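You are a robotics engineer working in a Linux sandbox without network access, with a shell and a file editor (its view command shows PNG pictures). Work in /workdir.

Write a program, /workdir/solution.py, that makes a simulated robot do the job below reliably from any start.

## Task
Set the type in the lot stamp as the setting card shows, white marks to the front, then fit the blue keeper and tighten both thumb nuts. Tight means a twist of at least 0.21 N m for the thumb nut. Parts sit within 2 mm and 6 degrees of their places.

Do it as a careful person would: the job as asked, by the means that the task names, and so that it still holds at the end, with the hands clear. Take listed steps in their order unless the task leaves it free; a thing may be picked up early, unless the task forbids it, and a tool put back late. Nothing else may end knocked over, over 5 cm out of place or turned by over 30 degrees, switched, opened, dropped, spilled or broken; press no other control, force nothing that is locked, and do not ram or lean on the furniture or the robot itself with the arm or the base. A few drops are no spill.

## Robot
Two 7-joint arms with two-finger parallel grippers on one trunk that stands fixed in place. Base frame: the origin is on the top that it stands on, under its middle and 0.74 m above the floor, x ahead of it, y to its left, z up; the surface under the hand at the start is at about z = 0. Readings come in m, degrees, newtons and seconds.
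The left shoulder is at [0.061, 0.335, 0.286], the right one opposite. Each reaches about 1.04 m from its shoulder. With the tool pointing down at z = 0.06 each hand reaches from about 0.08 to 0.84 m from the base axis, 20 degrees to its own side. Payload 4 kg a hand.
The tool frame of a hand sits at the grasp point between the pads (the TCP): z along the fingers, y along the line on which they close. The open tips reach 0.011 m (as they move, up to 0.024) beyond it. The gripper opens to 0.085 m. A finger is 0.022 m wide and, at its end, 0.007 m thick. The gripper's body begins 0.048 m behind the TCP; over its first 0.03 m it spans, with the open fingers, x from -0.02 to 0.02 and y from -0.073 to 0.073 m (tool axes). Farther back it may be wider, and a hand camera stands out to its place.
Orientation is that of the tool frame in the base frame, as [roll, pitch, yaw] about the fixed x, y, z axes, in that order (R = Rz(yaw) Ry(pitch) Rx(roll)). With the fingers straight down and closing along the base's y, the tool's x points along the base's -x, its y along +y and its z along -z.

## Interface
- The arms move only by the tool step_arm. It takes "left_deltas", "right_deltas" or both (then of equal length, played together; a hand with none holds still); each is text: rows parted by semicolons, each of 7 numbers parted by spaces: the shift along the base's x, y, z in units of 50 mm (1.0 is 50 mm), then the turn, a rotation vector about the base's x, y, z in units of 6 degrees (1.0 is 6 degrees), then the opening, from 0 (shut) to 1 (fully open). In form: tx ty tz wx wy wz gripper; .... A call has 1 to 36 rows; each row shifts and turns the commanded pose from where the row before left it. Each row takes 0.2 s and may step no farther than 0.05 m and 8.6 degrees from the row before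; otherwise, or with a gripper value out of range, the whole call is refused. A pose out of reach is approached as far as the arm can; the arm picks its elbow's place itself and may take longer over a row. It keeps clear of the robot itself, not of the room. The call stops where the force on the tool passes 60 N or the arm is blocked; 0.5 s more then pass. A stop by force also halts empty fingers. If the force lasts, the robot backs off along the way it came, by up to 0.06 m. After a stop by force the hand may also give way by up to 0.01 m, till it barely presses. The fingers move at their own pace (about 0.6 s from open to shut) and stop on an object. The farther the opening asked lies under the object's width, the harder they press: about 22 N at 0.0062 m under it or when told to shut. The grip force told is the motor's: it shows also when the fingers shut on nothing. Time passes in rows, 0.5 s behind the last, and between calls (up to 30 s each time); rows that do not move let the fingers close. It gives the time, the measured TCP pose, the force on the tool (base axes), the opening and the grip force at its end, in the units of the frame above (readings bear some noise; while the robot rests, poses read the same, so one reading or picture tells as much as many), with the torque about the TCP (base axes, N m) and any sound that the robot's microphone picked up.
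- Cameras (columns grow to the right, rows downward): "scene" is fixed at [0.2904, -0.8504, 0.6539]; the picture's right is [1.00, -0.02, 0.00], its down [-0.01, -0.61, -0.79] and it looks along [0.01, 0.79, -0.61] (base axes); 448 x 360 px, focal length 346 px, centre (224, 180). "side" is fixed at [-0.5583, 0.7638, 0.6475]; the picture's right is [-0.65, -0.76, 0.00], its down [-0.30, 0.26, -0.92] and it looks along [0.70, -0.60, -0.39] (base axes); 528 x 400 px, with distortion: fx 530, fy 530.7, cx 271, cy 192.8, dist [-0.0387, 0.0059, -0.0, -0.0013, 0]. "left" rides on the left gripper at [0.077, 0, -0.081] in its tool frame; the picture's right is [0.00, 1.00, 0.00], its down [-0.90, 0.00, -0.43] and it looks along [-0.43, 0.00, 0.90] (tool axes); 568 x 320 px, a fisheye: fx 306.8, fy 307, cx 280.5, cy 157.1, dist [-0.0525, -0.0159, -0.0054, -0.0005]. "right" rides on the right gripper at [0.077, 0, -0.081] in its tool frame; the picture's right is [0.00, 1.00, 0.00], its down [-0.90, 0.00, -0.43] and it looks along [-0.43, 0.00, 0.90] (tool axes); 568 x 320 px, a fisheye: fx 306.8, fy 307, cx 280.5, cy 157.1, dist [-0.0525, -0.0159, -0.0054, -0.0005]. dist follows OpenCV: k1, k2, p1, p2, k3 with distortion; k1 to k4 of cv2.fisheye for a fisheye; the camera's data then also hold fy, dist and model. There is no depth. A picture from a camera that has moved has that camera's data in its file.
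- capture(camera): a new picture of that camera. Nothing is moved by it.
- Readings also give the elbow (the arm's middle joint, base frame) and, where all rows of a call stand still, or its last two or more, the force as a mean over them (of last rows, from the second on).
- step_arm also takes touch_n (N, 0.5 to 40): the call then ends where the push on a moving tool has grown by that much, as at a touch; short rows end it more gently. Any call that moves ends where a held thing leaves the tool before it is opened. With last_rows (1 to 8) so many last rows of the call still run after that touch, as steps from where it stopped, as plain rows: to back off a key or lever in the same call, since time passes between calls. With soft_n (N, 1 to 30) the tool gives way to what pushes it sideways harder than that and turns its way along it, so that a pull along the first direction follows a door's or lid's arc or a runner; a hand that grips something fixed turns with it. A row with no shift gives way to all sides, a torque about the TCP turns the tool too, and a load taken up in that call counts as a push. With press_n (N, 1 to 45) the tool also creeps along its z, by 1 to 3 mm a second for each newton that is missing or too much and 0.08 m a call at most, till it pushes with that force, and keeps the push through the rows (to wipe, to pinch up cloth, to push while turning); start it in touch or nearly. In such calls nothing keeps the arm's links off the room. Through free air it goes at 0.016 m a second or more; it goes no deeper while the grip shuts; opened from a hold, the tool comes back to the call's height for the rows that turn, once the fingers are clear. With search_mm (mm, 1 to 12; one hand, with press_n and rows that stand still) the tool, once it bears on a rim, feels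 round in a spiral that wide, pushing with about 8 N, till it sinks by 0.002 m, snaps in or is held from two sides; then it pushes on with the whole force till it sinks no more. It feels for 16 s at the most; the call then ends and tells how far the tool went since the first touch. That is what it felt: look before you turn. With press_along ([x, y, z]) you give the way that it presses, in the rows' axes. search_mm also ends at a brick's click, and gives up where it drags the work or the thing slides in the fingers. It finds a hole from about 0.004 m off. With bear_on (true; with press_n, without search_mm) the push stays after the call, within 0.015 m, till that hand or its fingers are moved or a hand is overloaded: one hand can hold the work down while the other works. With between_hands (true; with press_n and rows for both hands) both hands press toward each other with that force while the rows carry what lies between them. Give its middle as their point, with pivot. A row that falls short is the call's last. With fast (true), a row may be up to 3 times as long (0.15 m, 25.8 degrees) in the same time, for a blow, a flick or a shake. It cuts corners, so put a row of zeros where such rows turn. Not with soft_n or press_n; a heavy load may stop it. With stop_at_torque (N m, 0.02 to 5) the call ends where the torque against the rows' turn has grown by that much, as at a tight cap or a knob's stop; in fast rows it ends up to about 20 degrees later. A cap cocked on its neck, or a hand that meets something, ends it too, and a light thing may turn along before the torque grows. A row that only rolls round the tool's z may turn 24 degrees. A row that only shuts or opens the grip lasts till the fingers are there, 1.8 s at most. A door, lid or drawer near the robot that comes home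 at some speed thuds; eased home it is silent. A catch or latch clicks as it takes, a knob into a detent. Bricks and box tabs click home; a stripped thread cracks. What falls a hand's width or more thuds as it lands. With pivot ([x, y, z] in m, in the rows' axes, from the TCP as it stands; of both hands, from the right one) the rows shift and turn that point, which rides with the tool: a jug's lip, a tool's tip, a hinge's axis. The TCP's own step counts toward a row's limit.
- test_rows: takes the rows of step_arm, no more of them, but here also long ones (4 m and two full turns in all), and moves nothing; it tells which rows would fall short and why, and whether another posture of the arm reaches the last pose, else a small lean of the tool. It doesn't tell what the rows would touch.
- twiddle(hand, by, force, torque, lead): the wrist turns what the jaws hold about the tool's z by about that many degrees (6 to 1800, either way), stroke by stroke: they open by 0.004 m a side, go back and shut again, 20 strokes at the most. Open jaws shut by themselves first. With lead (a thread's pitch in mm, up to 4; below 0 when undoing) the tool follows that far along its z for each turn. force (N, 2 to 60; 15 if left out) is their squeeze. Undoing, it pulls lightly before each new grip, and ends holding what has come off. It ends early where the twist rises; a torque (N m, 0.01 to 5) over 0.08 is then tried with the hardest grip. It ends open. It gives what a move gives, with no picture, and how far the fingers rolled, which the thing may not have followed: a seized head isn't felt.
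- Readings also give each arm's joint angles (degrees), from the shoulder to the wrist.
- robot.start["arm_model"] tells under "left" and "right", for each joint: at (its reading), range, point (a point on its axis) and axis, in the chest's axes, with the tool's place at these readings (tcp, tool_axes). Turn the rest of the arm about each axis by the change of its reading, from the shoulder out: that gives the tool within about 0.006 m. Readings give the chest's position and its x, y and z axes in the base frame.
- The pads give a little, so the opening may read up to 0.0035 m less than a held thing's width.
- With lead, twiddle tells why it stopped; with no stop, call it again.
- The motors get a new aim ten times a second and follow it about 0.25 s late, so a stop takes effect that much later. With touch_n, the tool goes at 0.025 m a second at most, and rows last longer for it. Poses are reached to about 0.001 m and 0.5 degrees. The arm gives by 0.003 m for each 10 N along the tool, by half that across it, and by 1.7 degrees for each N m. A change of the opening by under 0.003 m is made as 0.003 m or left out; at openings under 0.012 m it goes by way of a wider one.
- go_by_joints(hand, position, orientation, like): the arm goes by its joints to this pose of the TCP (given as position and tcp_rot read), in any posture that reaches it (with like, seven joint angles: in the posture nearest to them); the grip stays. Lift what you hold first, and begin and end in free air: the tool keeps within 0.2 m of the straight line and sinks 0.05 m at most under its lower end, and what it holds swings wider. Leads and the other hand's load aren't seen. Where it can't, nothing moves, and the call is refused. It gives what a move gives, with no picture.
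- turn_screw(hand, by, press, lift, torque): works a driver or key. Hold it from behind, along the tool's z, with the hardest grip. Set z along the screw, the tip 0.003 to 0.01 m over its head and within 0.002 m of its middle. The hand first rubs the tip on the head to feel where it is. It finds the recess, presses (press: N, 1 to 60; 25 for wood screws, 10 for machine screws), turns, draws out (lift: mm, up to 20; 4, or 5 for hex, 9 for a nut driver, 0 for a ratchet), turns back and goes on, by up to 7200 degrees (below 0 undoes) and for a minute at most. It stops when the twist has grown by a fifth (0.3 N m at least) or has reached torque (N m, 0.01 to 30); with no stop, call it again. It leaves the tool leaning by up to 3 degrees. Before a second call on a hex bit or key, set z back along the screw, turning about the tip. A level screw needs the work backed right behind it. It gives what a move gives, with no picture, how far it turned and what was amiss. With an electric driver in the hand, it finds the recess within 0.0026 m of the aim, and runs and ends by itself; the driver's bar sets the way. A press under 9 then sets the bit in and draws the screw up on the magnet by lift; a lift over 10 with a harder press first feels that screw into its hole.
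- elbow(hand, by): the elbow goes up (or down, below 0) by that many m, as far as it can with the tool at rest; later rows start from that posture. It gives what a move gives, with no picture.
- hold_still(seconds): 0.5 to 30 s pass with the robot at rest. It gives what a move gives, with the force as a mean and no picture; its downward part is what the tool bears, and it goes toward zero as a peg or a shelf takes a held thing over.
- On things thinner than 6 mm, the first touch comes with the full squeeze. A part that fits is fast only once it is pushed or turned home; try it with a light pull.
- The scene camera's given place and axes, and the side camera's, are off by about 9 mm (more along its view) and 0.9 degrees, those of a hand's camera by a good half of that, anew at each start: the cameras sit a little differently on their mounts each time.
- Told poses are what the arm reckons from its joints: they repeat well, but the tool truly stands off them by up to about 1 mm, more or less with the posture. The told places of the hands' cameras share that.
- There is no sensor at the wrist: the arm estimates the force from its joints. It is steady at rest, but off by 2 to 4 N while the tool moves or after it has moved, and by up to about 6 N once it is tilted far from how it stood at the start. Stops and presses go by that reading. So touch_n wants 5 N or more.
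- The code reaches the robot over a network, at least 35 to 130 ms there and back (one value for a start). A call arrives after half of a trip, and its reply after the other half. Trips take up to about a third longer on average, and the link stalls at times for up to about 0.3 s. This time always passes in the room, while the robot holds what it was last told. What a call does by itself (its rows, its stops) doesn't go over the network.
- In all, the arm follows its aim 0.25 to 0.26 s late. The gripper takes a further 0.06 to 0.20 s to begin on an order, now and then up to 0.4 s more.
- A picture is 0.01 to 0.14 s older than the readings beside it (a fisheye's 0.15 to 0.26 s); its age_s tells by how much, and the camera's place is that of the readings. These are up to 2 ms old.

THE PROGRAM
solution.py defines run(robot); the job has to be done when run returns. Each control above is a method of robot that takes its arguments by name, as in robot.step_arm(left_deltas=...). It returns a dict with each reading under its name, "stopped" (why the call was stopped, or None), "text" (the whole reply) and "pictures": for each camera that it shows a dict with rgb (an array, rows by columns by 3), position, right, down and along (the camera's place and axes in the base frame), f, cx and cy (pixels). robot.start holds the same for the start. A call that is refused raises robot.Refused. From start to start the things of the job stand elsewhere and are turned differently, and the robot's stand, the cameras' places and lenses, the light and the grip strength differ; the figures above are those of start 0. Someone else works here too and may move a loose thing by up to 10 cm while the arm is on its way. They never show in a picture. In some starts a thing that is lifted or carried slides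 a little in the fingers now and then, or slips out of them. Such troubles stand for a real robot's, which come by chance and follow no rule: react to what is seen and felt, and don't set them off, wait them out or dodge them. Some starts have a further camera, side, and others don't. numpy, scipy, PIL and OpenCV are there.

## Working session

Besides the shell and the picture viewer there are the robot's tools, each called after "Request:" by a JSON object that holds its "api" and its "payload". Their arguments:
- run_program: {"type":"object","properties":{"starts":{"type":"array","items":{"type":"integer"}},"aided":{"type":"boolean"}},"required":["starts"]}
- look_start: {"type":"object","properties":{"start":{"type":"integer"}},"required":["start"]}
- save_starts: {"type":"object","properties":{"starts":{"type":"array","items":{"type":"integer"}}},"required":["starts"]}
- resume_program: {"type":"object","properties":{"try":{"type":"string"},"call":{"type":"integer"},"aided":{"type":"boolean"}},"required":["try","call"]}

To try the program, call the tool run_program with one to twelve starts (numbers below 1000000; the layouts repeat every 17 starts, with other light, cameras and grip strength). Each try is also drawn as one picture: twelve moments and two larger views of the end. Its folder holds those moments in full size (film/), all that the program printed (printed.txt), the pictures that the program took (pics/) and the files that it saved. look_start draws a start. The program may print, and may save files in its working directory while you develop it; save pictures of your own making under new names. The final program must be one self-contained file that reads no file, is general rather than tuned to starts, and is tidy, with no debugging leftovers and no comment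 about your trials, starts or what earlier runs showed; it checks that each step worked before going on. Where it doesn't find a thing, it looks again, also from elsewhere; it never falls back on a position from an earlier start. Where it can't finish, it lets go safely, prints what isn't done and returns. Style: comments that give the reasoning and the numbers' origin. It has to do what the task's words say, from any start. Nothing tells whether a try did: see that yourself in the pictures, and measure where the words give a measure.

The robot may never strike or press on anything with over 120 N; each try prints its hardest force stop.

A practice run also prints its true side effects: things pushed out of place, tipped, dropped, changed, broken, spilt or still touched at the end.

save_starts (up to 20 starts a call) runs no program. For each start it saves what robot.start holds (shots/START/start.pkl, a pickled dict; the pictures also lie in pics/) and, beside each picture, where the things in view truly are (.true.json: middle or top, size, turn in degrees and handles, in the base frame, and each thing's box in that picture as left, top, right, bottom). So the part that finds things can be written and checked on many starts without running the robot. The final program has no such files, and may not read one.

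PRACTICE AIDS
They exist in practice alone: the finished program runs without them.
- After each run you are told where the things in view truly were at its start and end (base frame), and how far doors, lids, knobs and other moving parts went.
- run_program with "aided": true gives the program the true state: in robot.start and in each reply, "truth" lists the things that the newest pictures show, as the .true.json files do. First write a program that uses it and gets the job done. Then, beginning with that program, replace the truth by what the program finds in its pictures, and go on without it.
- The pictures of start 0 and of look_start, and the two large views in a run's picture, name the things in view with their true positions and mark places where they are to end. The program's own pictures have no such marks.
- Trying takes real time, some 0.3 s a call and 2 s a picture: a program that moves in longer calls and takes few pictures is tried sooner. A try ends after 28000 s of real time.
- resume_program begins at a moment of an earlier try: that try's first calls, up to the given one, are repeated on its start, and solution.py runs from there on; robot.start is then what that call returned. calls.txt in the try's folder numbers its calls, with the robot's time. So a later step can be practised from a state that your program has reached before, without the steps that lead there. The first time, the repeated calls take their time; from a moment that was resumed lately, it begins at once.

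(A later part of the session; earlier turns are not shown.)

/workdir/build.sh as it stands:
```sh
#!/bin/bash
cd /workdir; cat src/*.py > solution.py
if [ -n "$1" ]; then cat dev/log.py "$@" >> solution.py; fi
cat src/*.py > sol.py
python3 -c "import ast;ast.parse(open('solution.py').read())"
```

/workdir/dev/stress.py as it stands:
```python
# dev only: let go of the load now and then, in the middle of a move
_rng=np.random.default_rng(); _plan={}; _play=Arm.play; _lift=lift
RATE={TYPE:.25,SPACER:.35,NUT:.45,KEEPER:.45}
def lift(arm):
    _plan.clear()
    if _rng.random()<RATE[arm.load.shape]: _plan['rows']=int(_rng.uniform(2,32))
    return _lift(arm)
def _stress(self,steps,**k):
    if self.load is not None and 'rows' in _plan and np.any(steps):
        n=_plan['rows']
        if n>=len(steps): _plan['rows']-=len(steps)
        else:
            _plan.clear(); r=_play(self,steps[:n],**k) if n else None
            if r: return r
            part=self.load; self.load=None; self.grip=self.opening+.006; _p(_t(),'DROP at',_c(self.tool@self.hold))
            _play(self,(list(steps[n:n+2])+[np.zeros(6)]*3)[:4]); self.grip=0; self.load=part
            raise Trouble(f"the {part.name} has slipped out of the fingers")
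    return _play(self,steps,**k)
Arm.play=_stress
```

```bash
cd /workdir && awk '$1>700' runs/056_start96/trace.txt | grep -v "sight_load\|sight_seat\| call " | cut -c1-170 | head -220
```

```text
 705.7 #427 insert (59.6 0.0 19.5|0.1 0.1) F [0.7, 2.5, 7.5]
 711.0 #432 confirm True (60.3 -0.0 20.0|-0.1 0.0) sup 0.92 like 1.00
 711.0 #432 next_move == pocket 11 piece of type left 0/0 
 716.3 #436 confirm True (-383.4 30.7 8.0|2.6 0.0) sup 0.67 like 0.82
 721.3 #440 confirm True (-383.6 30.5 8.0|2.4 0.0) sup 0.72 like 0.89
 725.8 #443 lift TROUBLE the piece of type has slipped out of the fingers
 725.8 #443 >>> Trying again for pocket 11: the piece of type has slipped out of the fingers.
 729.1 #446 free_hand 
 735.7 #450 locate_chase sup 0.91 0.90 0.90 0.90 (375.3, -129.6, -89.82)
 772.7 #454 confirm False (-383.5 30.2 8.0|0.7 0.0) sup 0.33 like 
 778.6 #458 confirm True (260.0 29.2 8.0|0.2 0.0) sup 0.68 like 0.89
 778.6 #458 confirm False (-341.5 30.0 8.0|0.4 0.0) sup 0.00 like 
 784.3 #462 confirm False (-341.5 30.0 8.0|0.4 0.0) sup 0.39 like 
 784.3 #462 confirm True (-296.3 30.4 8.0|-0.5 0.0) sup 0.43 like 0.98
 784.3 #462 confirm False (-215.9 30.0 8.0|-0.4 0.0) sup 0.00 like 
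 784.3 #462 confirm False (-215.9 30.0 8.0|-0.4 0.0) sup 0.00 like 
 787.8 #466 confirm True (-215.5 30.4 8.0|1.1 0.0) sup 0.82 like 0.76
 787.8 #466 roll_call missing ['(-341.5 30.0 8.0|0.4 0.0)']
 793.7 #470 look_down [-0.43  0.    0.  ]
 796.9 #474 look_down [-0.33  0.06  0.  ]
 796.9 #474 sightings n=2 0.41(-340 30 60) 0.27(-380 45 35) 0.23(-605 285 60) 0.20(-625 320 12) 0.18(-310 30 12)
 808.5 #482 recognise TYPE n=2 cov 0.80 sup 0.85 (-345.8 29.6 23.0|136.3 90.0)
 824.7 #487 recognise TYPE n=3 cov 0.78 sup 0.84 (-345.8 29.6 23.0|136.6 90.0)
 824.7 #487 seek (-345.8 29.6 23.0|136.6 90.0)
 842.3 #492 look_down [-0.39 -0.    0.  ]
 845.5 #496 look_down [-0.29  0.06  0.  ]
 845.5 #496 sightings n=2 0.45(-380 45 12) 0.22(-350 40 35) 0.18(75 5 60) 0.16(105 5 35) 0.13(135 0 12)
 856.5 #504 recognise TYPE n=2 cov 0.94 sup 0.85 (-388.6 46.8 23.0|124.2 90.0)
 873.4 #510 recognise TYPE n=3 cov 0.93 sup 0.88 (-388.5 46.8 23.0|124.1 90.0)
 873.4 #510 seek (-388.5 46.8 23.0|124.1 90.0)
 873.4 #510 relocate 
 873.4 #510 recover 
 873.4 #510 next_move == pocket 11 piece of type left 30/60 DETOUR
 888.8 #514 confirm True (-345.7 29.9 23.0|136.2 90.0) sup 0.97 like 1.00
 893.1 #518 confirm False (-345.7 29.9 23.0|136.2 90.0) sup 0.65 like 0.00
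 897.5 #521 lift hold (-10.2 0.0 -33.1|-90.1 0.0 -155.8) w 20.2
 898.7 #522 put_down TROUBLE the piece of type has slipped out of the fingers
 898.7 #522 >>> Trying again for pocket 11: the piece of type has slipped out of the fingers.
 902.0 #525 free_hand 
 908.8 #529 locate_chase sup 0.91 0.91 0.91 0.91 (375.4, -129.6, -89.75)
 914.9 #533 confirm True (260.2 28.5 8.0|-1.3 0.0) sup 0.65 like 0.92
 914.9 #533 confirm False (-388.4 47.3 23.0|124.1 90.0) sup 0.00 like 
 920.8 #537 confirm True (-393.5 46.8 23.0|125.7 90.0) sup 0.86 like 1.00
 920.8 #537 confirm True (-299.6 30.7 8.0|0.1 0.0) sup 0.58 like 0.99
 920.8 #537 confirm False (-215.4 30.6 8.0|1.0 0.0) sup 0.00 like 
 920.8 #537 confirm False (-215.4 30.6 8.0|1.0 0.0) sup 0.00 like 
 924.2 #541 confirm True (-215.5 30.9 8.0|1.6 0.0) sup 0.71 like 0.75
 924.2 #541 roll_call missing []
 929.7 #545 look_down [-0.38  0.    0.  ]
 933.0 #549 look_down [-0.28  0.06  0.  ]
 933.0 #549 sightings n=2 0.46(-270 125 35) 0.17(75 5 60) 0.15(-240 265 60) 0.14(105 0 35) 0.12(-110 150 60)
 944.5 #557 recognise TYPE n=2 cov 0.91 sup 0.77 (-249.8 140.9 7.0|-14.1 90.0)
 944.5 #557 seek (-249.8 140.9 7.0|-14.1 90.0)
 944.5 #557 relocate 
 944.5 #557 recover 
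 944.5 #557 next_move == pocket 11 piece of type left 30/60 DETOUR
 964.9 #562 confirm True (-249.4 140.9 7.0|-13.8 90.0) sup 0.88 like 0.98
 969.6 #566 confirm True (-249.1 141.0 7.0|-13.6 90.0) sup 0.81 like 0.98
 974.3 #569 lift hold (-15.3 -0.0 -32.7|-90.1 0.0 -155.8) w 20.2
 988.5 #576 put_down 
1011.4 #585 look_at_front right 0.49
1011.4 #585 confirm True (-199.4 -159.8 0.0|-1.8 0.0) sup 0.82 like 0.64
1011.4 #585 find_front (-199.4 -159.8 0.0|-1.8 0.0) 0.13 False
1018.5 #591 look_down [-0.42  0.01  0.  ]
1021.7 #595 look_down [-0.32  0.07  0.  ]
1021.7 #595 sightings n=2 0.43(-385 45 35) 0.28(-610 325 60) 0.23(-130 5 35) 0.19(-355 40 12) 0.13(-600 -240 60)
1042.5 #605 recognise TYPE n=2 cov 0.98 sup 0.96 (-393.8 46.3 23.0|125.4 90.0)
1051.8 #609 recognise TYPE n=3 cov 0.98 sup 0.97 (-393.6 46.3 23.0|125.5 90.0)
1051.8 #609 seek (-393.6 46.3 23.0|125.5 90.0)
1051.8 #609 identify (-393.6 46.3 23.0|125.5 90.0) True
1051.8 #609 next_move == pocket 11 piece of type left 30/60 DETOUR
1078.2 #616 confirm True (-393.5 47.0 23.0|126.3 90.0) sup 0.89 like 1.00
1082.5 #620 confirm True (-393.5 46.9 23.0|126.2 90.0) sup 0.86 like 1.00
1087.2 #623 lift hold (-9.8 0.0 -33.4|-90.1 0.0 -155.8) w 20.2
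1099.6 #632 put_down TROUBLE the left arm finds no way to [0.155 0.005 0.15 ]
1099.6 #632 >>> Trying again for pocket 11: the left arm finds no way to [0.155 0.005 0.15 ].
1102.9 #635 free_hand 
1111.7 #639 locate_chase sup 0.92 0.92 0.92 0.92 (375.5, -129.8, -89.85)
1119.9 #645 confirm True (260.3 29.3 8.0|-1.4 0.0) sup 0.58 like 0.91
1119.9 #645 confirm False (-199.4 -160.2 0.0|-1.7 0.0) sup 0.00 like 
1125.1 #649 confirm True (-200.7 -160.2 0.0|0.5 0.0) sup 0.89 like 0.72
1125.1 #649 confirm False (-299.9 30.1 8.0|0.2 0.0) sup 0.86 like 0.00
1125.1 #649 confirm False (-299.9 30.1 8.0|0.2 0.0) sup 0.00 like 
1129.0 #653 confirm True (-299.8 30.6 8.0|2.7 0.0) sup 0.78 like 0.75
1129.0 #653 confirm False (-215.7 30.5 8.0|1.7 0.0) sup 0.61 like 0.00
1129.0 #653 confirm True (-215.8 28.7 8.0|3.0 0.0) sup 0.82 like 0.60
1129.0 #653 roll_call missing []
1134.8 #657 look_down [-0.12 -0.17  0.  ]
1138.1 #661 look_down [-0.02 -0.11  0.  ]
1138.1 #661 sightings n=2 0.39(65 -285 60) 0.33(90 -305 12) 0.15(165 15 60) 0.15(-190 30 12) 0.12(190 35 12)
1149.4 #669 recognise TYPE n=2 cov 0.79 sup 0.75 (87.7 -286.1 10.0|-2.5 90.0)
1149.4 #669 seek (87.7 -286.1 10.0|-2.5 90.0)
1149.4 #669 relocate 
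1149.4 #669 recover 
1149.4 #669 next_move == pocket 11 piece of type left 60/30 DETOUR
1177.8 #692 reach_round TROUBLE the left arm finds no way to [ 0.047 -0.216  0.125]
1177.8 #692 >>> Trying again for pocket 11: the left arm finds no way to [ 0.047 -0.216  0.125].
1179.2 #693 free_hand 
1187.2 #697 locate_chase sup 0.91 0.91 0.91 0.91 (375.6, -129.8, -89.9)
1192.7 #701 look_down [ 0.04 -0.34  0.  ]
1199.8 #707 look_down [ 0.14 -0.28  0.  ]
1199.8 #707 sightings n=2 0.42(85 -310 12)
1210.2 #715 recognise TYPE n=2 cov 0.81 sup 0.77 (88.0 -286.5 10.0|-2.6 90.0)
1210.2 #715 seek (88.0 -286.5 10.0|-2.6 90.0)
1210.2 #715 relocate 
1210.2 #715 recover 
1210.2 #715 next_move == pocket 11 piece of type right 60/30 DETOUR
1250.0 #724 reach_round TROUBLE the right arm finds no way to [ 0.047 -0.216  0.125]
1250.0 #724 >>> Trying again for pocket 11: the right arm finds no way to [ 0.047 -0.216  0.125].
1251.2 #725 free_hand 
1256.2 #729 locate_chase sup 0.94 0.95 0.95 0.95 (374.7, -130.6, -89.88)
1261.7 #733 look_down [ 0.04 -0.33  0.  ]
1264.9 #737 look_down [ 0.14 -0.27  0.  ]
1264.9 #737 sightings n=2 0.42(90 -310 12) 0.14(75 5 35) 0.12(-75 -370 60)
1276.8 #745 recognise TYPE n=2 cov 0.92 sup 0.91 (88.9 -286.3 10.0|-3.3 90.0)
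1276.8 #745 seek (88.9 -286.3 10.0|-3.3 90.0)
1276.8 #745 relocate 
1276.8 #745 recover 
1276.8 #745 next_move == pocket 11 piece of type right 60/30 DETOUR
1294.5 #748 reach_round TROUBLE the right arm finds no way to [ 0.046 -0.218  0.125]
1294.5 #748 >>> Trying again for pocket 11: the right arm finds no way to [ 0.046 -0.218  0.125].
1295.8 #749 free_hand 
1300.7 #753 locate_chase sup 0.96 0.96 0.96 0.96 (374.8, -130.4, -89.86)
1306.1 #757 look_down [ 0.04 -0.34  0.  ]
1309.3 #761 look_down [ 0.14 -0.28  0.  ]
1309.3 #761 sightings n=2 0.41(90 -310 12) 0.15(80 -15 60) 0.14(75 20 12) 0.13(-75 -370 60) 0.10(185 -10 60)
1321.2 #769 recognise TYPE n=2 cov 0.91 sup 0.86 (88.9 -286.0 10.0|-3.5 90.0)
1321.2 #769 seek (88.9 -286.0 10.0|-3.5 90.0)
1321.2 #769 relocate 
1321.2 #769 recover 
1321.2 #769 next_move == pocket 11 piece of type left 60/30 DETOUR
1360.9 #795 reach_round TROUBLE the left arm finds no way to [ 0.046 -0.217  0.125]
1360.9 #795 >>> Trying again for pocket 11: the left arm finds no way to [ 0.046 -0.217  0.125].
1362.3 #796 free_hand 
1370.9 #800 locate_chase sup 0.91 0.91 0.91 0.91 (375.6, -129.8, -89.69)
1376.3 #804 look_down [ 0.04 -0.34  0.  ]
1380.6 #809 look_down [ 0.14 -0.28  0.  ]
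1380.6 #809 sightings n=2 0.41(85 -310 12) 0.11(-85 -350 60)
1394.6 #818 recognise TYPE n=2 cov 0.90 sup 0.85 (87.2 -286.9 10.0|-2.8 90.0)
1394.6 #818 seek (87.2 -286.9 10.0|-2.8 90.0)
1394.6 #818 relocate 
1394.6 #818 recover 
1394.6 #818 next_move == pocket 11 piece of type left 15/15 DETOUR
1403.6 #822 confirm True (87.1 -286.5 10.0|-2.9 90.0) sup 0.67 like 1.00
1408.5 #826 confirm True (87.0 -286.6 10.0|-3.6 90.0) sup 0.56 like 1.00
1413.1 #829 lift hold (-5.3 -19.0 -18.0|-15.7 119.3 119.3) w 38.9
1425.5 #836 put_down 
1425.5 #836 next_move == pocket 11 piece of type left 45/45 DETOUR
1442.4 #841 confirm True (1.3 -199.5 10.0|1.6 90.0) sup 0.75 like 1.00
1447.4 #845 confirm True (0.1 -200.1 10.0|4.4 90.0) sup 0.53 like 1.00
1452.2 #848 lift hold (15.7 -0.0 -39.4|35.1 -35.1 -84.9) w 14.0
1458.3 #852 put_down TROUBLE the piece of type has slipped out of the fingers
1458.3 #852 >>> Trying again for pocket 11: the piece of type has slipped out of the fingers.
1461.8 #855 free_hand 
1470.4 #859 locate_chase sup 0.89 0.88 0.88 0.88 (375.4, -129.5, -89.84)
1476.6 #863 confirm True (260.4 28.6 8.0|-6.3 0.0) sup 0.54 like 0.90
1476.6 #863 confirm False (-200.5 -160.1 0.0|0.5 0.0) sup 0.00 like 
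1481.7 #867 confirm True (-200.3 -160.2 0.0|-0.5 0.0) sup 0.88 like 0.72
1481.7 #867 confirm False (-299.6 30.7 8.0|2.7 0.0) sup 0.58 like 0.00
1481.7 #867 confirm False (-299.6 30.7 8.0|2.7 0.0) sup 0.00 like 
1485.6 #871 confirm True (-299.5 30.5 8.0|2.4 0.0) sup 0.77 like 0.76
1485.6 #871 confirm False (-215.6 28.9 8.0|3.0 0.0) sup 0.77 like 0.00
1485.6 #871 confirm True (-215.5 28.8 8.0|3.0 0.0) sup 0.78 like 0.90
1485.6 #871 roll_call missing []
1491.9 #875 look_down [-0.17 -0.25  0.  ]
1495.2 #879 look_down [-0.07 -0.19  0.  ]
1495.2 #879 sightings n=2 0.40(-120 -285 12) 0.39(-190 25 12) 0.20(-180 -5 60) 0.16(-115 -255 60)
1507.3 #887 recognise TYPE n=2 cov 0.82 sup 0.87 (-119.9 -257.4 10.0|0.2 90.0)
1507.3 #887 seek (-119.9 -257.4 10.0|0.2 90.0)
1507.3 #887 relocate 
1507.3 #887 recover 
1507.3 #887 next_move == pocket 11 piece of type left 30/30 DETOUR drag (-119.9 -257.4 10.0|0.2 90.0) -> (-19.9 -257.7 10.0|0.2 90.0) @(-0.0 17.8 1.8|46.7 46.7 -80.9)
1522.7 #891 confirm True (-119.7 -257.0 10.0|-0.4 90.0) sup 0.87 like 1.00
1527.7 #895 confirm True (-119.4 -258.4 10.0|-0.1 90.0) sup 0.58 like 1.00
1537.6 #899 next_move == pocket 11 piece of type left 0/0 DETOUR
1545.5 #903 confirm True (-19.8 -257.4 10.0|0.0 90.0) sup 0.85 like 0.98
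1550.2 #907 confirm True (-19.6 -257.3 10.0|0.4 90.0) sup 0.60 like 1.00
1555.0 #910 lift hold (-5.8 19.0 -15.7|90.0 -0.2 0.2) w 38.9
1569.0 #917 put_down 
1569.0 #917 next_move == pocket 11 piece of type left 30/60 DETOUR
1576.5 #921 confirm True (-138.5 -180.8 10.0|89.6 90.0) sup 0.94 like 0.99
1581.4 #925 confirm True (-138.3 -181.1 10.0|89.5 90.0) sup 0.84 like 0.79
1586.2 #928 lift hold (-22.2 0.0 -33.6|46.7 46.7 80.9) w 14.0
1601.1 #935 put_down 
1606.9 #939 look_at_front left 0.32
1606.9 #939 confirm True (-119.9 -199.1 0.0|2.9 0.0) sup 0.76 like 0.61
1606.9 #939 find_front (-119.9 -199.1 0.0|2.9 0.0) 0.08 False
1606.9 #939 identify (-119.9 -199.1 0.0|2.9 0.0) False
1606.9 #939 next_move == pocket 11 piece of type left 0/0 
1611.4 #943 confirm True (-119.8 -199.3 0.0|-0.9 0.0) sup 0.83 like 0.76
1616.3 #947 confirm True (-120.2 -199.6 0.0|-0.6 0.0) sup 0.59 like 0.87
1620.9 #950 lift hold (-3.3 -0.0 -38.6|-0.0 -0.1 0.0) w 20.2
1632.3 #958 insert (77.3 0.2 20.0|-0.3 0.1) F [-1.4, 0.1, 7.7]
1637.4 #963 confirm True (76.9 -0.0 20.0|-0.0 0.0) sup 0.59 like 0.88
1637.4 #963 next_move == pocket 12 piece of type right 0/0 
1651.2 #970 confirm True (258.4 28.4 8.0|0.2 0.0) sup 0.92 like 0.81
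1656.2 #974 confirm True (258.5 28.2 8.0|-0.4 0.0) sup 0.84 like 0.88
1661.0 #977 lift hold (-3.1 -0.0 -39.0|-0.0 -0.1 0.0) w 20.2
1671.5 #985 insert (93.0 -0.3 19.4|-0.2 0.2) F [-0.1, 0.0, 2.2]
1675.4 #989 confirm True (93.5 0.0 20.0|0.1 0.0) sup 0.91 like 0.89
1687.0 #994 locate_chase sup 0.86 0.88 0.88 0.88 (374.5, -130.8, -89.94)
1687.0 #994 check_row 0.79/0.13 0.83/0.14 0.84/0.14 0.90/0.14 0.93/0.14 0.92/0.14 0.93/0.14 0.91/0.14 0.80/0.14 0.81/0.13
1690.9 #998 locate_chase sup 0.87 0.88 0.89 0.89 (374.4, -131.0, -89.86)
1690.9 #998 next_move == the keeper keeper right 10/10 
1697.1 #1002 confirm True (57.0 -117.6 0.0|-168.0 0.0) sup 0.87 like 0.97
1701.5 #1006 confirm True (57.0 -117.6 0.0|-168.0 0.0) sup 0.90 like 0.94
1706.8 #1009 lift hold (1.1 -0.0 -24.5|-0.0 -10.2 0.0) w 43.9
1721.7 #1017 insert (-0.5 -0.3 46.1|-0.1 0.4) F [-0.4, 0.1, -5.4]
1725.8 #1021 confirm True (-0.3 0.2 46.0|-0.2 0.0) sup 0.99 like 1.00
1725.8 #1021 next_move == the left thumb nut thumb nut right 15/15 DETOUR
1742.7 #1026 confirm True (298.4 -168.9 0.0|98.7 0.0) sup 1.00 0.55 like 0.91
1747.3 #1030 confirm True (298.3 -168.5 0.0|98.7 0.0) sup 0.84 0.24 like 0.97
1751.8 #1033 lift hold (3.0 -0.0 -28.8|-15.9 9.2 -119.2) w 27.7
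1757.4 #1037 put_down TROUBLE the thumb nut has slipped out of the fingers
1757.4 #1037 >>> Trying again for the left thumb nut: the thumb nut has slipped out of the fingers.
1760.6 #1040 free_hand 
1765.4 #1044 locate_chase sup 0.99 0.98 0.98 0.98 (375.0, -131.1, -89.97)
1778.3 #1049 confirm True (298.5 -168.3 0.0|94.7 0.0) sup 1.00 0.53 like 1.00
1778.3 #1049 recover 
1778.3 #1049 next_move == the left thumb nut thumb nut right 15/15 DETOUR
```

```bash
cd /workdir && cat src/30_arm.py
```

```text
# --------------------------------------------------------------------------
# One arm: kinematics, routes and moves
# --------------------------------------------------------------------------

JOINT_MARGIN = 4.0      # degrees that a planned way keeps from every joint's end
LOW, HIGH = 0.125, 0.36  # TCP heights: a held part clears the studs; the hand clears the card
CROSSING_GAP = 0.015    # what the hand and its load keep from everything while crossing


def pointing_down(position, like):
    """The tool at position, fingers straight down and closing the same way as in like."""
    yaw = np.degrees(np.arctan2(like[1, 1], like[0, 1])) + 90
    return flat(*position[:2], yaw, position[2]) @ DOWN


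class Arm:
    def __init__(self, room, name):
        self.room, self.name = room, name
        start = room.robot.start
        model = start["arm_model"][name]
        chest = pose(start["chest position"], np.array(start["chest axes"]).T)
        self.zero = np.radians(model["at"])
        self.limits = np.radians(model["range"])
        # Near a straight wrist, joints 5 and 7 flip round and end at their stops.
        self.limits[5, 0] = np.radians(8)
        self.pivots = carry(chest, model["point"])
        self.axes = np.array(model["axis"]) @ chest[:3, :3].T
        self.axes /= norm(self.axes, axis=1, keepdims=True)
        self.rest_tool = chest @ pose(model["tcp"], np.array(model["tool_axes"]).T)
        self.foot = self.pivots[0] * (1, 1, 0)

        self.mount = inverse(self.tool) @ camera_pose(start["pictures"][name])
        self.mount_error = np.eye(4)
        self.mount_doubt = 0.008    # how far the fingers may be from their place in a picture
        self.aim = self.tool        # the commanded pose
        self.fixes = 1              # how many readings that is a mean of
        self.grip = FULL_OPENING    # the opening last asked for
        self.load = None            # the part that it holds,
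        self.hold = None            # that part's frame in the tool's,
        self.load_width = None      # the opening when it was gripped,
        self.load_origin = None     # and its frame then
        self.way_back = []          # from where it has stepped aside to
        self.dead_ends = []         # poses that it has tried for in vain
        self.calibrated = False     # whether its camera's true place has been found

    def reading(self, what):
        return self.room.readings[f"{self.name}_{what}"]

    @property
    def tool(self):
        angles = Rotation.from_euler("xyz", self.reading("tcp_rot"), degrees=True)
        return pose(self.reading("position"), angles.as_matrix())

    @property
    def joints(self):
        return np.radians(self.reading("joint angles"))

    @property
    def opening(self):
        return self.reading("grip_width")

    # ---- kinematics

    def forward(self, joints):
        """The tool's pose, the Jacobian and the joints' places."""
        frame, pivots, axes = np.eye(4), [], []
        for pivot, axis, angle in zip(self.pivots, self.axes, joints - self.zero):
            pivots.append(frame[:3, :3] @ pivot + frame[:3, 3])
            axes.append(frame[:3, :3] @ axis)
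            rotation = rotation_of(axis * angle)
            frame = frame @ pose(pivot - rotation @ pivot, rotation)
        tool, pivots, axes = frame @ self.rest_tool, np.array(pivots), np.array(axes)
        return tool, np.vstack([np.cross(axes, tool[:3, 3] - pivots).T, axes.T]), pivots

    def follow(self, joints, path):
        """Joint angles along a path. The arm's controller takes the least joint motion for
        each step, and so does this; None if it loses the path."""
        trace, start = [], self.forward(joints)[0]
        for end in path:
            for goal in between(start, end, 0.05, 15):
                for _ in range(6):
                    tool, jacobian, _ = self.forward(joints)
                    error = np.concatenate(difference(tool, goal))
                    if norm(error) < 0.001:
                        break
                    joints = joints + jacobian.T @ np.linalg.solve(
                        jacobian @ jacobian.T + 1e-4 * np.eye(6), error)
                else:
                    return None
                trace.append(joints)
            start = end
        return np.array(trace)

    def margin(self, trace):
        """The least room, in degrees, that any joint has along a trace."""
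        if trace is None:
            return -np.inf
        links = np.array([self.forward(joints)[2][2:6] for joints in trace[::-3]])
        # 0.06 m: the links' radius and a little.
        if min((wall.distance(links).min() for wall in self.room.walls), default=1) < 0.06:
            return -np.inf
        # The wrist may bend either way. The elbow's stretched end leaves the arm stiff and
        # slow, so it counts half.
        trace = np.where(np.arange(7) == 5, np.abs(trace), trace)
        low, high = trace - self.limits[:, 0], self.limits[:, 1] - trace
        low[:, 3] /= 2
        return np.degrees(min(low.min(), high.min()))

    def posture(self, path):
        """Joint angles for a path's first pose from which the arm can follow the rest,
        elbow up if that will do; None if there are none."""
        wrist = carry(path[0], (0, 0, -0.31))
        shoulder = self.pivots[1]
        # The wrist's centre is 0.31 m behind the TCP; the links are 0.42 and 0.31 m long.
        for goal in path:
            if not 0.24 < norm(carry(goal, (0, 0, -0.31)) - shoulder) < 0.735:
                return None
        bearing = np.arctan2(*(wrist - shoulder)[1::-1])
        best, best_margin = None, JOINT_MARGIN
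        for swivel in (0, -35, 35, -70, 70):
            seed = np.radians([0, 30, swivel, 90, 0, 60, 0.0])
            place = self.forward(seed)[2][5] - shoulder
            seed[0] = (bearing - np.arctan2(place[1], place[0])) * self.axes[0, 2]
            # Roll the hand first, so that the other joints need not help with that.
            tool = self.forward(seed)[0]
            seed[6] = difference(tool, path[0])[1] @ self.forward(seed)[1][3:, 6]
            trace = self.follow(seed, path[:1])
            if trace is None:
                continue
            joints = (trace[-1] + np.pi) % (2 * np.pi) - np.pi
            margin = self.margin(self.follow(joints, path))
            if margin > best_margin:
                best, best_margin = joints, margin
            if best_margin > 10:
                break
        return best

    # ---- routes

    def clearance(self, poses, opening=None, ignore=(), loaded=True):
        """The least distance between the hand, at these poses, and the room's things."""
        points = hand_points(round(self.opening if opening is None else opening, 3))
        if self.load is not None and loaded:
            points = np.vstack([points, carry(self.hold, self.load.shape.points[::3])])
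        return self.room.clearance(np.array([carry(p, points) for p in poses]), ignore)

    def crossings(self, start, end):
        """Ways from one raised pose to another: turning either way round, on an arc about the
        arm's foot (which keeps the reach even) or straight, tilted or held upright."""
        closing = [np.degrees(np.arctan2(p[1, 1], p[0, 1])) for p in (start, end)]
        short = (closing[1] - closing[0] + 180) % 360 - 180
        upright = [pointing_down(p[:3, 3], p) for p in (start, end)]
        for (first, last), arc, yaw in itertools.product(
                ((start, end), upright), (True, False), (short, short - np.copysign(360, short))):
            move, spin = difference(first, pose(last[:3, 3], turn(Z, -yaw)[:3, :3] @ last[:3, :3]))
            a, b = (complex(*(p[:2, 3] - self.foot[:2])) for p in (first, last))
            count = int(max(norm(move) / 0.04, abs(yaw) / 20, np.degrees(norm(spin)) / 15)) + 1
            way = [first]
            for share in np.arange(1, count + 1) / count:
                step = advance(first, move * share, spin * share)
                step[:3, :3] = turn(Z, yaw * share)[:3, :3] @ step[:3, :3]
                if arc:
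                    spot = (abs(a) + (abs(b) - abs(a)) * share) * np.exp(
                        1j * (np.angle(a) + np.angle(b / a) * share))
                    step[:2, 3] = self.foot[:2] + (spot.real, spot.imag)
                way.append(step)
            yield [start, *way, end]

    def route(self, target, paths=((),), margin=JOINT_MARGIN):
        """A way up, across and down to target, after which one of the paths can follow."""
        here, tested = self.tool, 0
        for height in (LOW, 0.16, 0.22, HIGH):
            up, over = (at_height(p, max(height, p[2, 3])) for p in (here, target))
            # Next to the trunk the way's ends are themselves closer than the usual gap.
            gap = np.clip(self.clearance([up, over]) - 0.002, 0.003, CROSSING_GAP)
            # Likewise, an arm that stands at a joint's stop may stay near it on the way.
            least = np.clip(self.margin(self.follow(self.joints, [up])) - 3, -20, margin)
            for way in self.crossings(up, over):
                if self.clearance(way) < gap:
                    continue
                trace = self.follow(self.joints, way + [target])
                # The first steps only leave the place where the arm already is.
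                if trace is None or self.margin(trace[min(3, len(trace) - 1):]) < least:
                    continue
                if all(self.margin(self.follow(trace[-1], [target, *path])) < margin
                       for path in paths):
                    continue
                if self.passes(way + [target, *paths[0][:1]]):
                    return way + [target]
                tested += 1
                if tested == 5:
                    return None
        return None

    def passes(self, path):
        """Whether the robot itself finds the whole path in reach and clear of its own parts."""
        ends = path[:1] + path[1:-6][::len(path) // 26 + 1] + path[1:][-6:]
        return "fall short" not in self.room.ask("test_rows", **self.text(self.steps(ends)))["text"]

    def travel(self, target, onward=(), further=()):
        """Go to target over the things on the bench, by way of a new posture if need be.
        That must do for the onward pose, and should do for one of the further paths too."""
        self.claim(target[:3, 3])
        for paths in filter(None, ([[*onward, *path] for path in further], [onward])):
            way = self.route(target, paths)
            for remedy in (self.come_back, self.lift_elbow,
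                           functools.partial(self.new_posture, target, paths)):
                if way is None and remedy():
                    way = self.route(target, paths)
            if way:
                self.way_back = []
                self.go(way, stride=0.025 if self.load else 0.045)
                return
        self.dead_ends.append([target, *onward][-1])
        raise Trouble(f"the {self.name} arm finds no way to {target[:3, 3].round(3)}")

    def claim(self, *spots):
        """Have the other arm leave room for this one to go to these spots."""
        self.room.worker = self
        for other in self.room.arms:
            if other is not self:
                other.make_way(self, [self.tool[:3, 3], *spots])

    def lift_elbow(self):
        """The elbow drifts sideways from move to move; tells whether it had to be set up."""
        raised, swivel = np.degrees(self.joints[1:3])
        # With the upper arm near upright there is no telling which way is up for the elbow.
        if raised < 20 or not 25 < abs(swivel) < 120:
            return False
        self.call("elbow", by=0.3)
        return True

    def come_back(self):
        """Retrace the way by which the arm stepped aside; tells whether there was one."""
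        way, self.way_back = self.way_back, []
        if way:
            self.claim(*(step[:3, 3] for step in way[::3]))
            self.go(way, stride=0.045, strict=False)
        return bool(way)

    def new_posture(self, target, paths):
        """Take up a posture that suits target and one of the paths from there; tells whether it
        did. It is only done high over the middle of the bench, where the swing meets nothing."""
        way = carry(self.room.chase.frame, (0, -0.12, 0)) - self.foot
        hub = self.foot + 0.42 * way / norm(way) + HIGH * Z
        postures = (self.posture([target, *path]) for path in paths)
        joints = next((joints for joints in postures if joints is not None), None)
        way = next(self.crossings(at_height(target, LOW), pointing_down(hub, target)))
        trace = None if joints is None else self.follow(joints, way)
        if trace is None:
            return False
        # The last joint only rolls the hand. Asked for a roll near its stop, the robot would
        # choose a posture of its own.
        joints = np.r_[trace[-1, :6], np.clip(trace[-1, 6], -2.5, 2.5)]
        if self.margin(joints[None]) < JOINT_MARGIN:
            return False
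        self.claim(hub, target[:3, 3])
        ways = (self.route(pointing_down(hub, turn(Z, change) @ self.tool), margin=margin)
                for margin in (JOINT_MARGIN, -15, -60) for change in (0, 45, -45, 90, -90, 180))
        way = next(filter(None, ways), None)
        if way is None:
            return False
        self.go(way, stride=0.03, strict=False)
        return norm(self.tool[:3, 3] - hub) < 0.08 and self.swing(joints)

    def swing(self, joints, halvings=2):
        """Go by the joints; tells whether it did. What is refused whole may do in halves."""
        tool = self.forward(joints)[0]
        angles = Rotation.from_matrix(tool[:3, :3]).as_euler("xyz", degrees=True)
        try:
            reply = self.call("go_by_joints", position=tool[:3, 3].tolist(),
                              orientation=angles.tolist(), like=np.degrees(joints).tolist())
        except Trouble:
            return halvings > 0 and all(self.swing(end, halvings - 1)
                                        for end in ((self.joints + joints) / 2, joints))
        return not reply["stopped"]

    def make_way(self, worker, spots):
        """Get out of the way if the other arm needs room to reach these spots."""
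        spots = [*spots, *carry(self.room.chase.frame, [(x, 0, 0) for x in STUDS])]
        lane = np.vstack([np.linspace(worker.foot, spot, 12) for spot in spots])[:, :2]

        def gap(hand, elbow=None):
            # Each hand reaches out up to 0.11 m with its camera, so 0.34 m leaves plenty. An
            # elbow is slimmer; when it is up, it stands a third of the way out to the hand.
            elbow = (2 * self.foot + hand) / 3 if elbow is None else elbow
            return min(norm(lane - hand[:2], axis=1).min(),
                       norm(lane - elbow[:2], axis=1).min() + 0.08, 0.34)

        if gap(self.tool[:3, 3]) < 0.28 or self.tool[2, 3] <= LOW:
            self.step_aside(gap)
        hand = self.tool[:3, 3]
        if gap(hand, self.reading("elbow")) < min(gap(hand) - 0.02, 0.25):
            self.call("elbow", by=0.3)

    def step_aside(self, gap):
        """Swing round, high up, to the place with the widest gap."""
        # With the elbow out to one side, a long swing winds the shoulder up to its stops.
        self.lift_elbow()
        here = self.tool
        bearing = np.degrees(np.arctan2(*(here[:3, 3] - self.foot)[1::-1]))
        # At 0.4 m the upper arm stays off the upright, where joints 1 and 3 trade places.
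        places = [(carry(flat(*self.foot[:2], angle), (radius, 0, HIGH)), angle - bearing, radius)
                  for angle in range(-120, 121, 15) for radius in (0.4, 0.28)]
        places.sort(key=lambda place: (-gap(place[0]), -place[2], abs(place[1])))
        for place, swing, _ in places:
            if gap(place) < gap(here[:3, 3]) + 0.03 and here[2, 3] > HIGH - 0.05:
                return
            for change in (swing, swing + 90, swing - 90):
                target = pointing_down(place, turn(Z, change) @ here)
                way = self.clearance([target]) > 0.03 and self.route(target)
                if way:
                    self.way_back = way[-2::-1] + self.way_back
                    self.go(way, stride=0.045)
                    return

    # ---- moves

    def steps(self, poses):
        return [np.concatenate(difference(a, b)) for a, b in zip([self.aim, *poses], poses)]

    def text(self, steps):
        """Steps (shift, rotation vector) as the argument that step_arm takes."""
        rows = [[*step[:3] / 0.05, *np.degrees(step[3:]) / 6, self.grip / FULL_OPENING]
                for step in steps]
        return {f"{self.name}_deltas": ";".join(" ".join(f"{v:.5f}" for v in r) for r in rows)}

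    def call(self, control, **arguments):
        """One of the robot's own routines; where it leaves the commanded pose is not told."""
        reply = self.room.ask(control, hand=self.name, **arguments)
        self.aim, self.fixes = self.tool, 1
        return reply

    def play(self, steps, **options):
        """Send steps; gives the reason if the robot stopped them.

        Rows count from the commanded pose, round which the joints stick and slip by 0.3 mm.
        So that pose is kept by dead reckoning and as a running mean over the readings."""
        for first in range(0, len(steps), 36):
            batch = steps[first:first + 36]
            stopped = self.room.ask("step_arm", **self.text(batch), **options)["stopped"]
            for step in batch:
                self.aim = advance(self.aim, step[:3], step[3:])
            move, spin = difference(self.aim, self.tool)
            if stopped or norm(move) > 0.0015 or norm(spin) > 0.02:
                self.fixes = 0
            if np.any(batch) or not self.fixes:
                self.fixes = min(self.fixes + 1, 5)
                self.aim = advance(self.aim, move / self.fixes, spin / self.fixes)
            if stopped and self.load and "left the tool" in stopped:
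                raise Trouble(f"the {self.load.name} has slipped out of the fingers")
            if stopped:
                return stopped
        return None

    def line(self, path, stride, swing=8):
        """Steps along straight lines through the poses of path."""
        return self.steps([step for start, end in zip([self.aim, *path], path)
                           for step in between(start, end, stride, swing)])

    def go(self, path, stride=0.02, strict=True):
        """Through the poses of path, in free air."""
        # A reading taken under load is off by the arm's give, and so is the move after it.
        for way in (path, path[-1:]):
            stopped = self.play(self.line(way, stride))
            move, spin = difference(self.tool, path[-1])
            if stopped or norm(move) < 0.002 and norm(spin) < 0.03:
                break
        if stopped or strict and (norm(move) > 0.004 or norm(spin) > 0.04):
            raise Trouble(f"the {self.name} arm did not arrive: {stopped or 'it fell short'}")

    def feel(self, path, force, stride=0.002):
        """Through the poses of path till the push has grown by force; tells whether it did.
        The stop comes 0.25 s late, which at 2 mm a row adds another 8 N."""
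        return self.play(self.line(path, stride, 2), touch_n=force) is not None

        self.grip = opening
        self.play([np.zeros(6)] * 3)

    def look(self):
        """A picture at rest: the fisheye's are up to 0.26 s old."""
        self.room.ask("hold_still", seconds=0.6)
        picture = self.room.ask("capture", camera=self.name)["pictures"][self.name]
        return View(picture, self, self.opening)
```

```bash
cd /workdir && awk '$1>1778' runs/056_start96/trace.txt | grep -v " call .*twiddle\|sight_nut" | cut -c1-170 | tail -62
```

```text
1862.6 #1087 find_stud [-0.5 -0.7  0. ]
1862.6 #1087 sight_seat sup  chase (374.3, -130.6, -89.97)
1865.0 #1090 sight_load (-122.2 0.2 70.3|-0.1 0.3) hold (0.2 -0.3 -31.4|0.0 -0.2 -0.0) sup 1.00 like 1.00
1867.0 #1091 insert (-122.3 0.2 62.0|-0.0 0.3) F [-2.4, 0.0, 8.5]
2067.4 #1112 tighten 
2067.4 #1112 next_move == the right thumb nut thumb nut left 0/0 
2068.7 #1113 call right elbow  
2087.3 #1121 confirm True (112.9 -202.5 0.0|86.6 0.0) sup 0.82 0.44 like 1.00
2091.5 #1125 confirm True (112.8 -203.1 0.0|86.7 0.0) sup 0.96 0.15 like 1.00
2095.8 #1128 lift TROUBLE the thumb nut has slipped out of the fingers
2095.8 #1128 >>> Trying again for the right thumb nut: the thumb nut has slipped out of the fingers.
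2099.1 #1131 free_hand 
2107.7 #1135 locate_chase sup 0.95 0.96 0.96 0.95 (375.9, -130.2, -89.84)
2114.6 #1139 confirm False (113.5 -205.8 0.0|86.5 0.0) sup 0.00 like 
2118.8 #1143 confirm True (-201.0 -160.7 0.0|0.1 0.0) sup 0.83 like 0.73
2118.8 #1143 confirm False (-300.2 29.9 8.0|2.4 0.0) sup 0.58 like 0.00
2122.7 #1147 confirm True (-300.3 29.9 8.0|2.2 0.0) sup 0.76 like 0.76
2122.7 #1147 confirm False (-216.2 28.2 8.0|3.0 0.0) sup 0.10 like 
2122.7 #1147 confirm True (-216.3 28.4 8.0|3.9 0.0) sup 0.76 like 0.88
2122.7 #1147 roll_call missing []
2128.2 #1151 look_down [ 0.06 -0.23  0.  ]
2133.8 #1155 look_down [ 0.16 -0.17  0.  ]
2133.8 #1155 sightings n=2 0.45(160 -215 12)
2142.3 #1160 call left elbow  
2155.9 #1163 call left go_by_joints  
2160.2 #1167 recognise NUT n=2 cov 0.89 sup 0.91 (160.9 -212.7 16.0|86.0 180.0)
2160.2 #1167 seek (160.9 -212.7 16.0|86.0 180.0)
2160.2 #1167 relocate 
2160.2 #1167 recover 
2160.2 #1167 next_move == the right thumb nut thumb nut left 30/60 DETOUR
2171.2 #1171 confirm True (160.9 -212.5 16.0|86.0 180.0) sup 0.79 like 1.00
2175.7 #1175 confirm True (161.3 -213.3 16.0|86.0 180.0) sup 0.75 like 0.99
2180.4 #1178 lift hold (-2.8 0.0 -14.8|-173.9 0.0 -46.6) w 28.1
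2194.6 #1185 put_down 
2194.6 #1185 next_move == the right thumb nut thumb nut left 30/60 DETOUR
2201.7 #1189 confirm True (-4.6 -107.8 14.0|-90.0 90.0) sup 0.81 like 1.00
2206.8 #1193 confirm False (-4.6 -107.8 14.0|-90.0 90.0) sup 0.00 like 
2211.6 #1196 lift hold (-12.9 -0.0 -27.1|-90.1 0.0 -155.8) w 27.4
2224.9 #1203 put_down 
2224.9 #1203 next_move == the right thumb nut thumb nut left 0/0 
2235.8 #1208 confirm True (-0.5 -99.6 0.0|-90.0 0.0) sup 0.91 0.47 like 1.00
2239.9 #1212 confirm True (-0.6 -99.4 0.0|-90.0 0.0) sup 0.77 0.22 like 1.00
2244.7 #1215 lift hold (0.5 -0.0 -31.2|0.0 0.2 -0.0) w 27.4
2250.3 #1219 sight_load (122.4 0.6 94.0|-0.4 0.2) hold (0.5 -0.1 -31.2|0.0 0.1 -0.0) sup 0.77 like 1.00
2250.3 #1219 find_stud [-0.5 -1.   0. ]
2250.3 #1219 sight_seat sup  chase (374.9, -129.7, -89.84)
2252.7 #1222 sight_load (121.3 0.7 69.8|-0.4 0.0) hold (0.6 -0.1 -31.2|0.0 -0.1 -0.0) sup 0.77 like 1.00
2254.7 #1223 insert (122.2 0.1 61.5|0.1 0.1) F [-0.1, 1.4, 7.3]
2483.7 #1248 tighten 
2483.7 #1248 >>> The stamp is set, the keeper is on and both nuts are tight.
2483.7 #1248 next_move == spare type piece of type left 0/0 
2488.2 #1252 confirm True (-200.4 -159.6 0.0|0.3 0.0) sup 0.92 like 0.75
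2493.1 #1256 confirm True (-200.6 -159.8 0.0|-0.3 0.0) sup 0.77 like 0.86
2497.7 #1259 lift hold (-3.4 -0.0 -38.8|0.0 -0.0 0.0) w 20.2
2502.6 #1263 sight_load (-342.2 30.1 87.1|0.6 0.1) hold (-3.4 -0.0 -38.8|0.0 -0.0 0.0) sup  like 0.96
2502.6 #1263 sight_seat sup  chase (374.9, -129.7, -89.84)
2505.8 #1266 sight_load (-341.4 30.3 20.7|0.6 0.1) hold (-3.6 -0.0 -38.8|-0.0 -0.0 0.0) sup  like 0.98
2505.8 #1266 sight_seat sup  chase (374.9, -129.7, -89.84)
2508.7 #1267 insert (-341.5 30.4 7.7|0.5 0.1) F [0.5, 0.4, 1.4]
2512.5 #1271 confirm True (-341.0 30.2 8.0|0.7 0.0) sup 0.74 like 0.86
2514.2 #1272 free_hand 
2516.1 #1274 free_hand 
```

View /workdir/runs/056_start96/film.png

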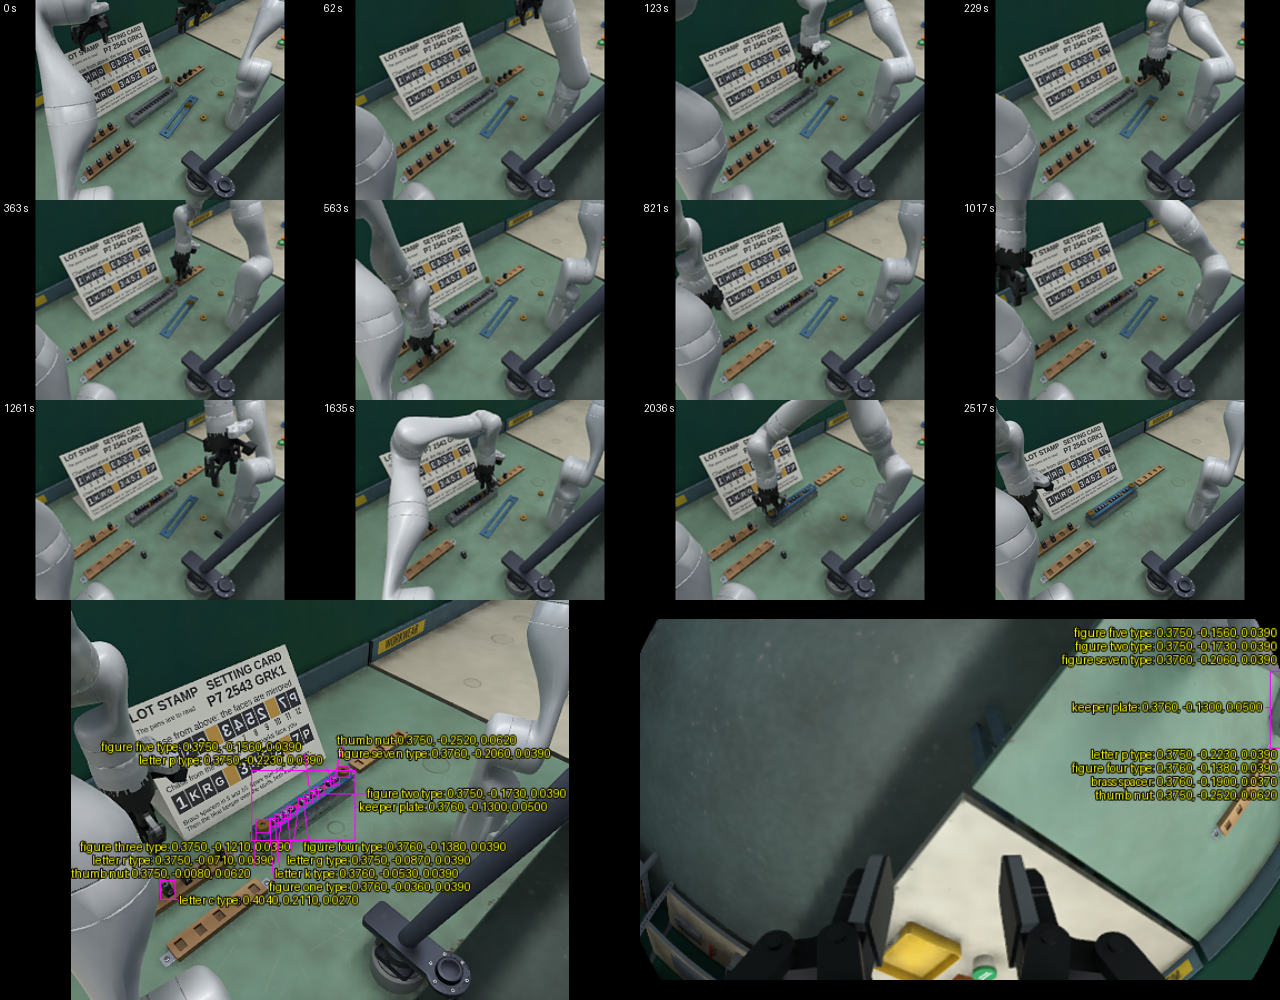

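```bash
cd /workdir && rm -rf src_bak10 && cp -r src src_bak10 && sed -e 's/^RATE=.*/RATE={TYPE:.4,SPACER:.1,NUT:.1,KEEPER:.1}/' -e 's/uniform(2,32)/uniform(3,13)/' dev/stress.py > dev/stress2.py && ./build.sh dev/trace.py dev/stress2.py && cat sm.sh
```

```text
#!/bin/bash
# short summary of a batch
for r in runs/$1*; do echo "== $r"; grep -E "scores|survey|>>>|wiggle|DETOUR|find_front" $r/trace.txt | grep -v "stamp is set" | sed -E 's/scores \[[^]]*\]//' | cut -c1-150; grep -E "calibrate|check_row" $r/trace.txt | awk '/calibrate/{printf "%s %s ",$4,$7} /check_row/{m=9;for(i=4;i<=NF;i++)if($i<m)m=$i; printf "marks>=%s",m} END{print ""}'; grep twiddle $r/trace.txt | sed -E 's/.*twiddle \(([0-9.]*), ([0-9.]*), ([0-9.-]*),.*\)( the)?.*/\2:\3\4/; s/ the/!/; s/\.0//g; s/0\.//' | tr '\n' ' '; echo; done
```

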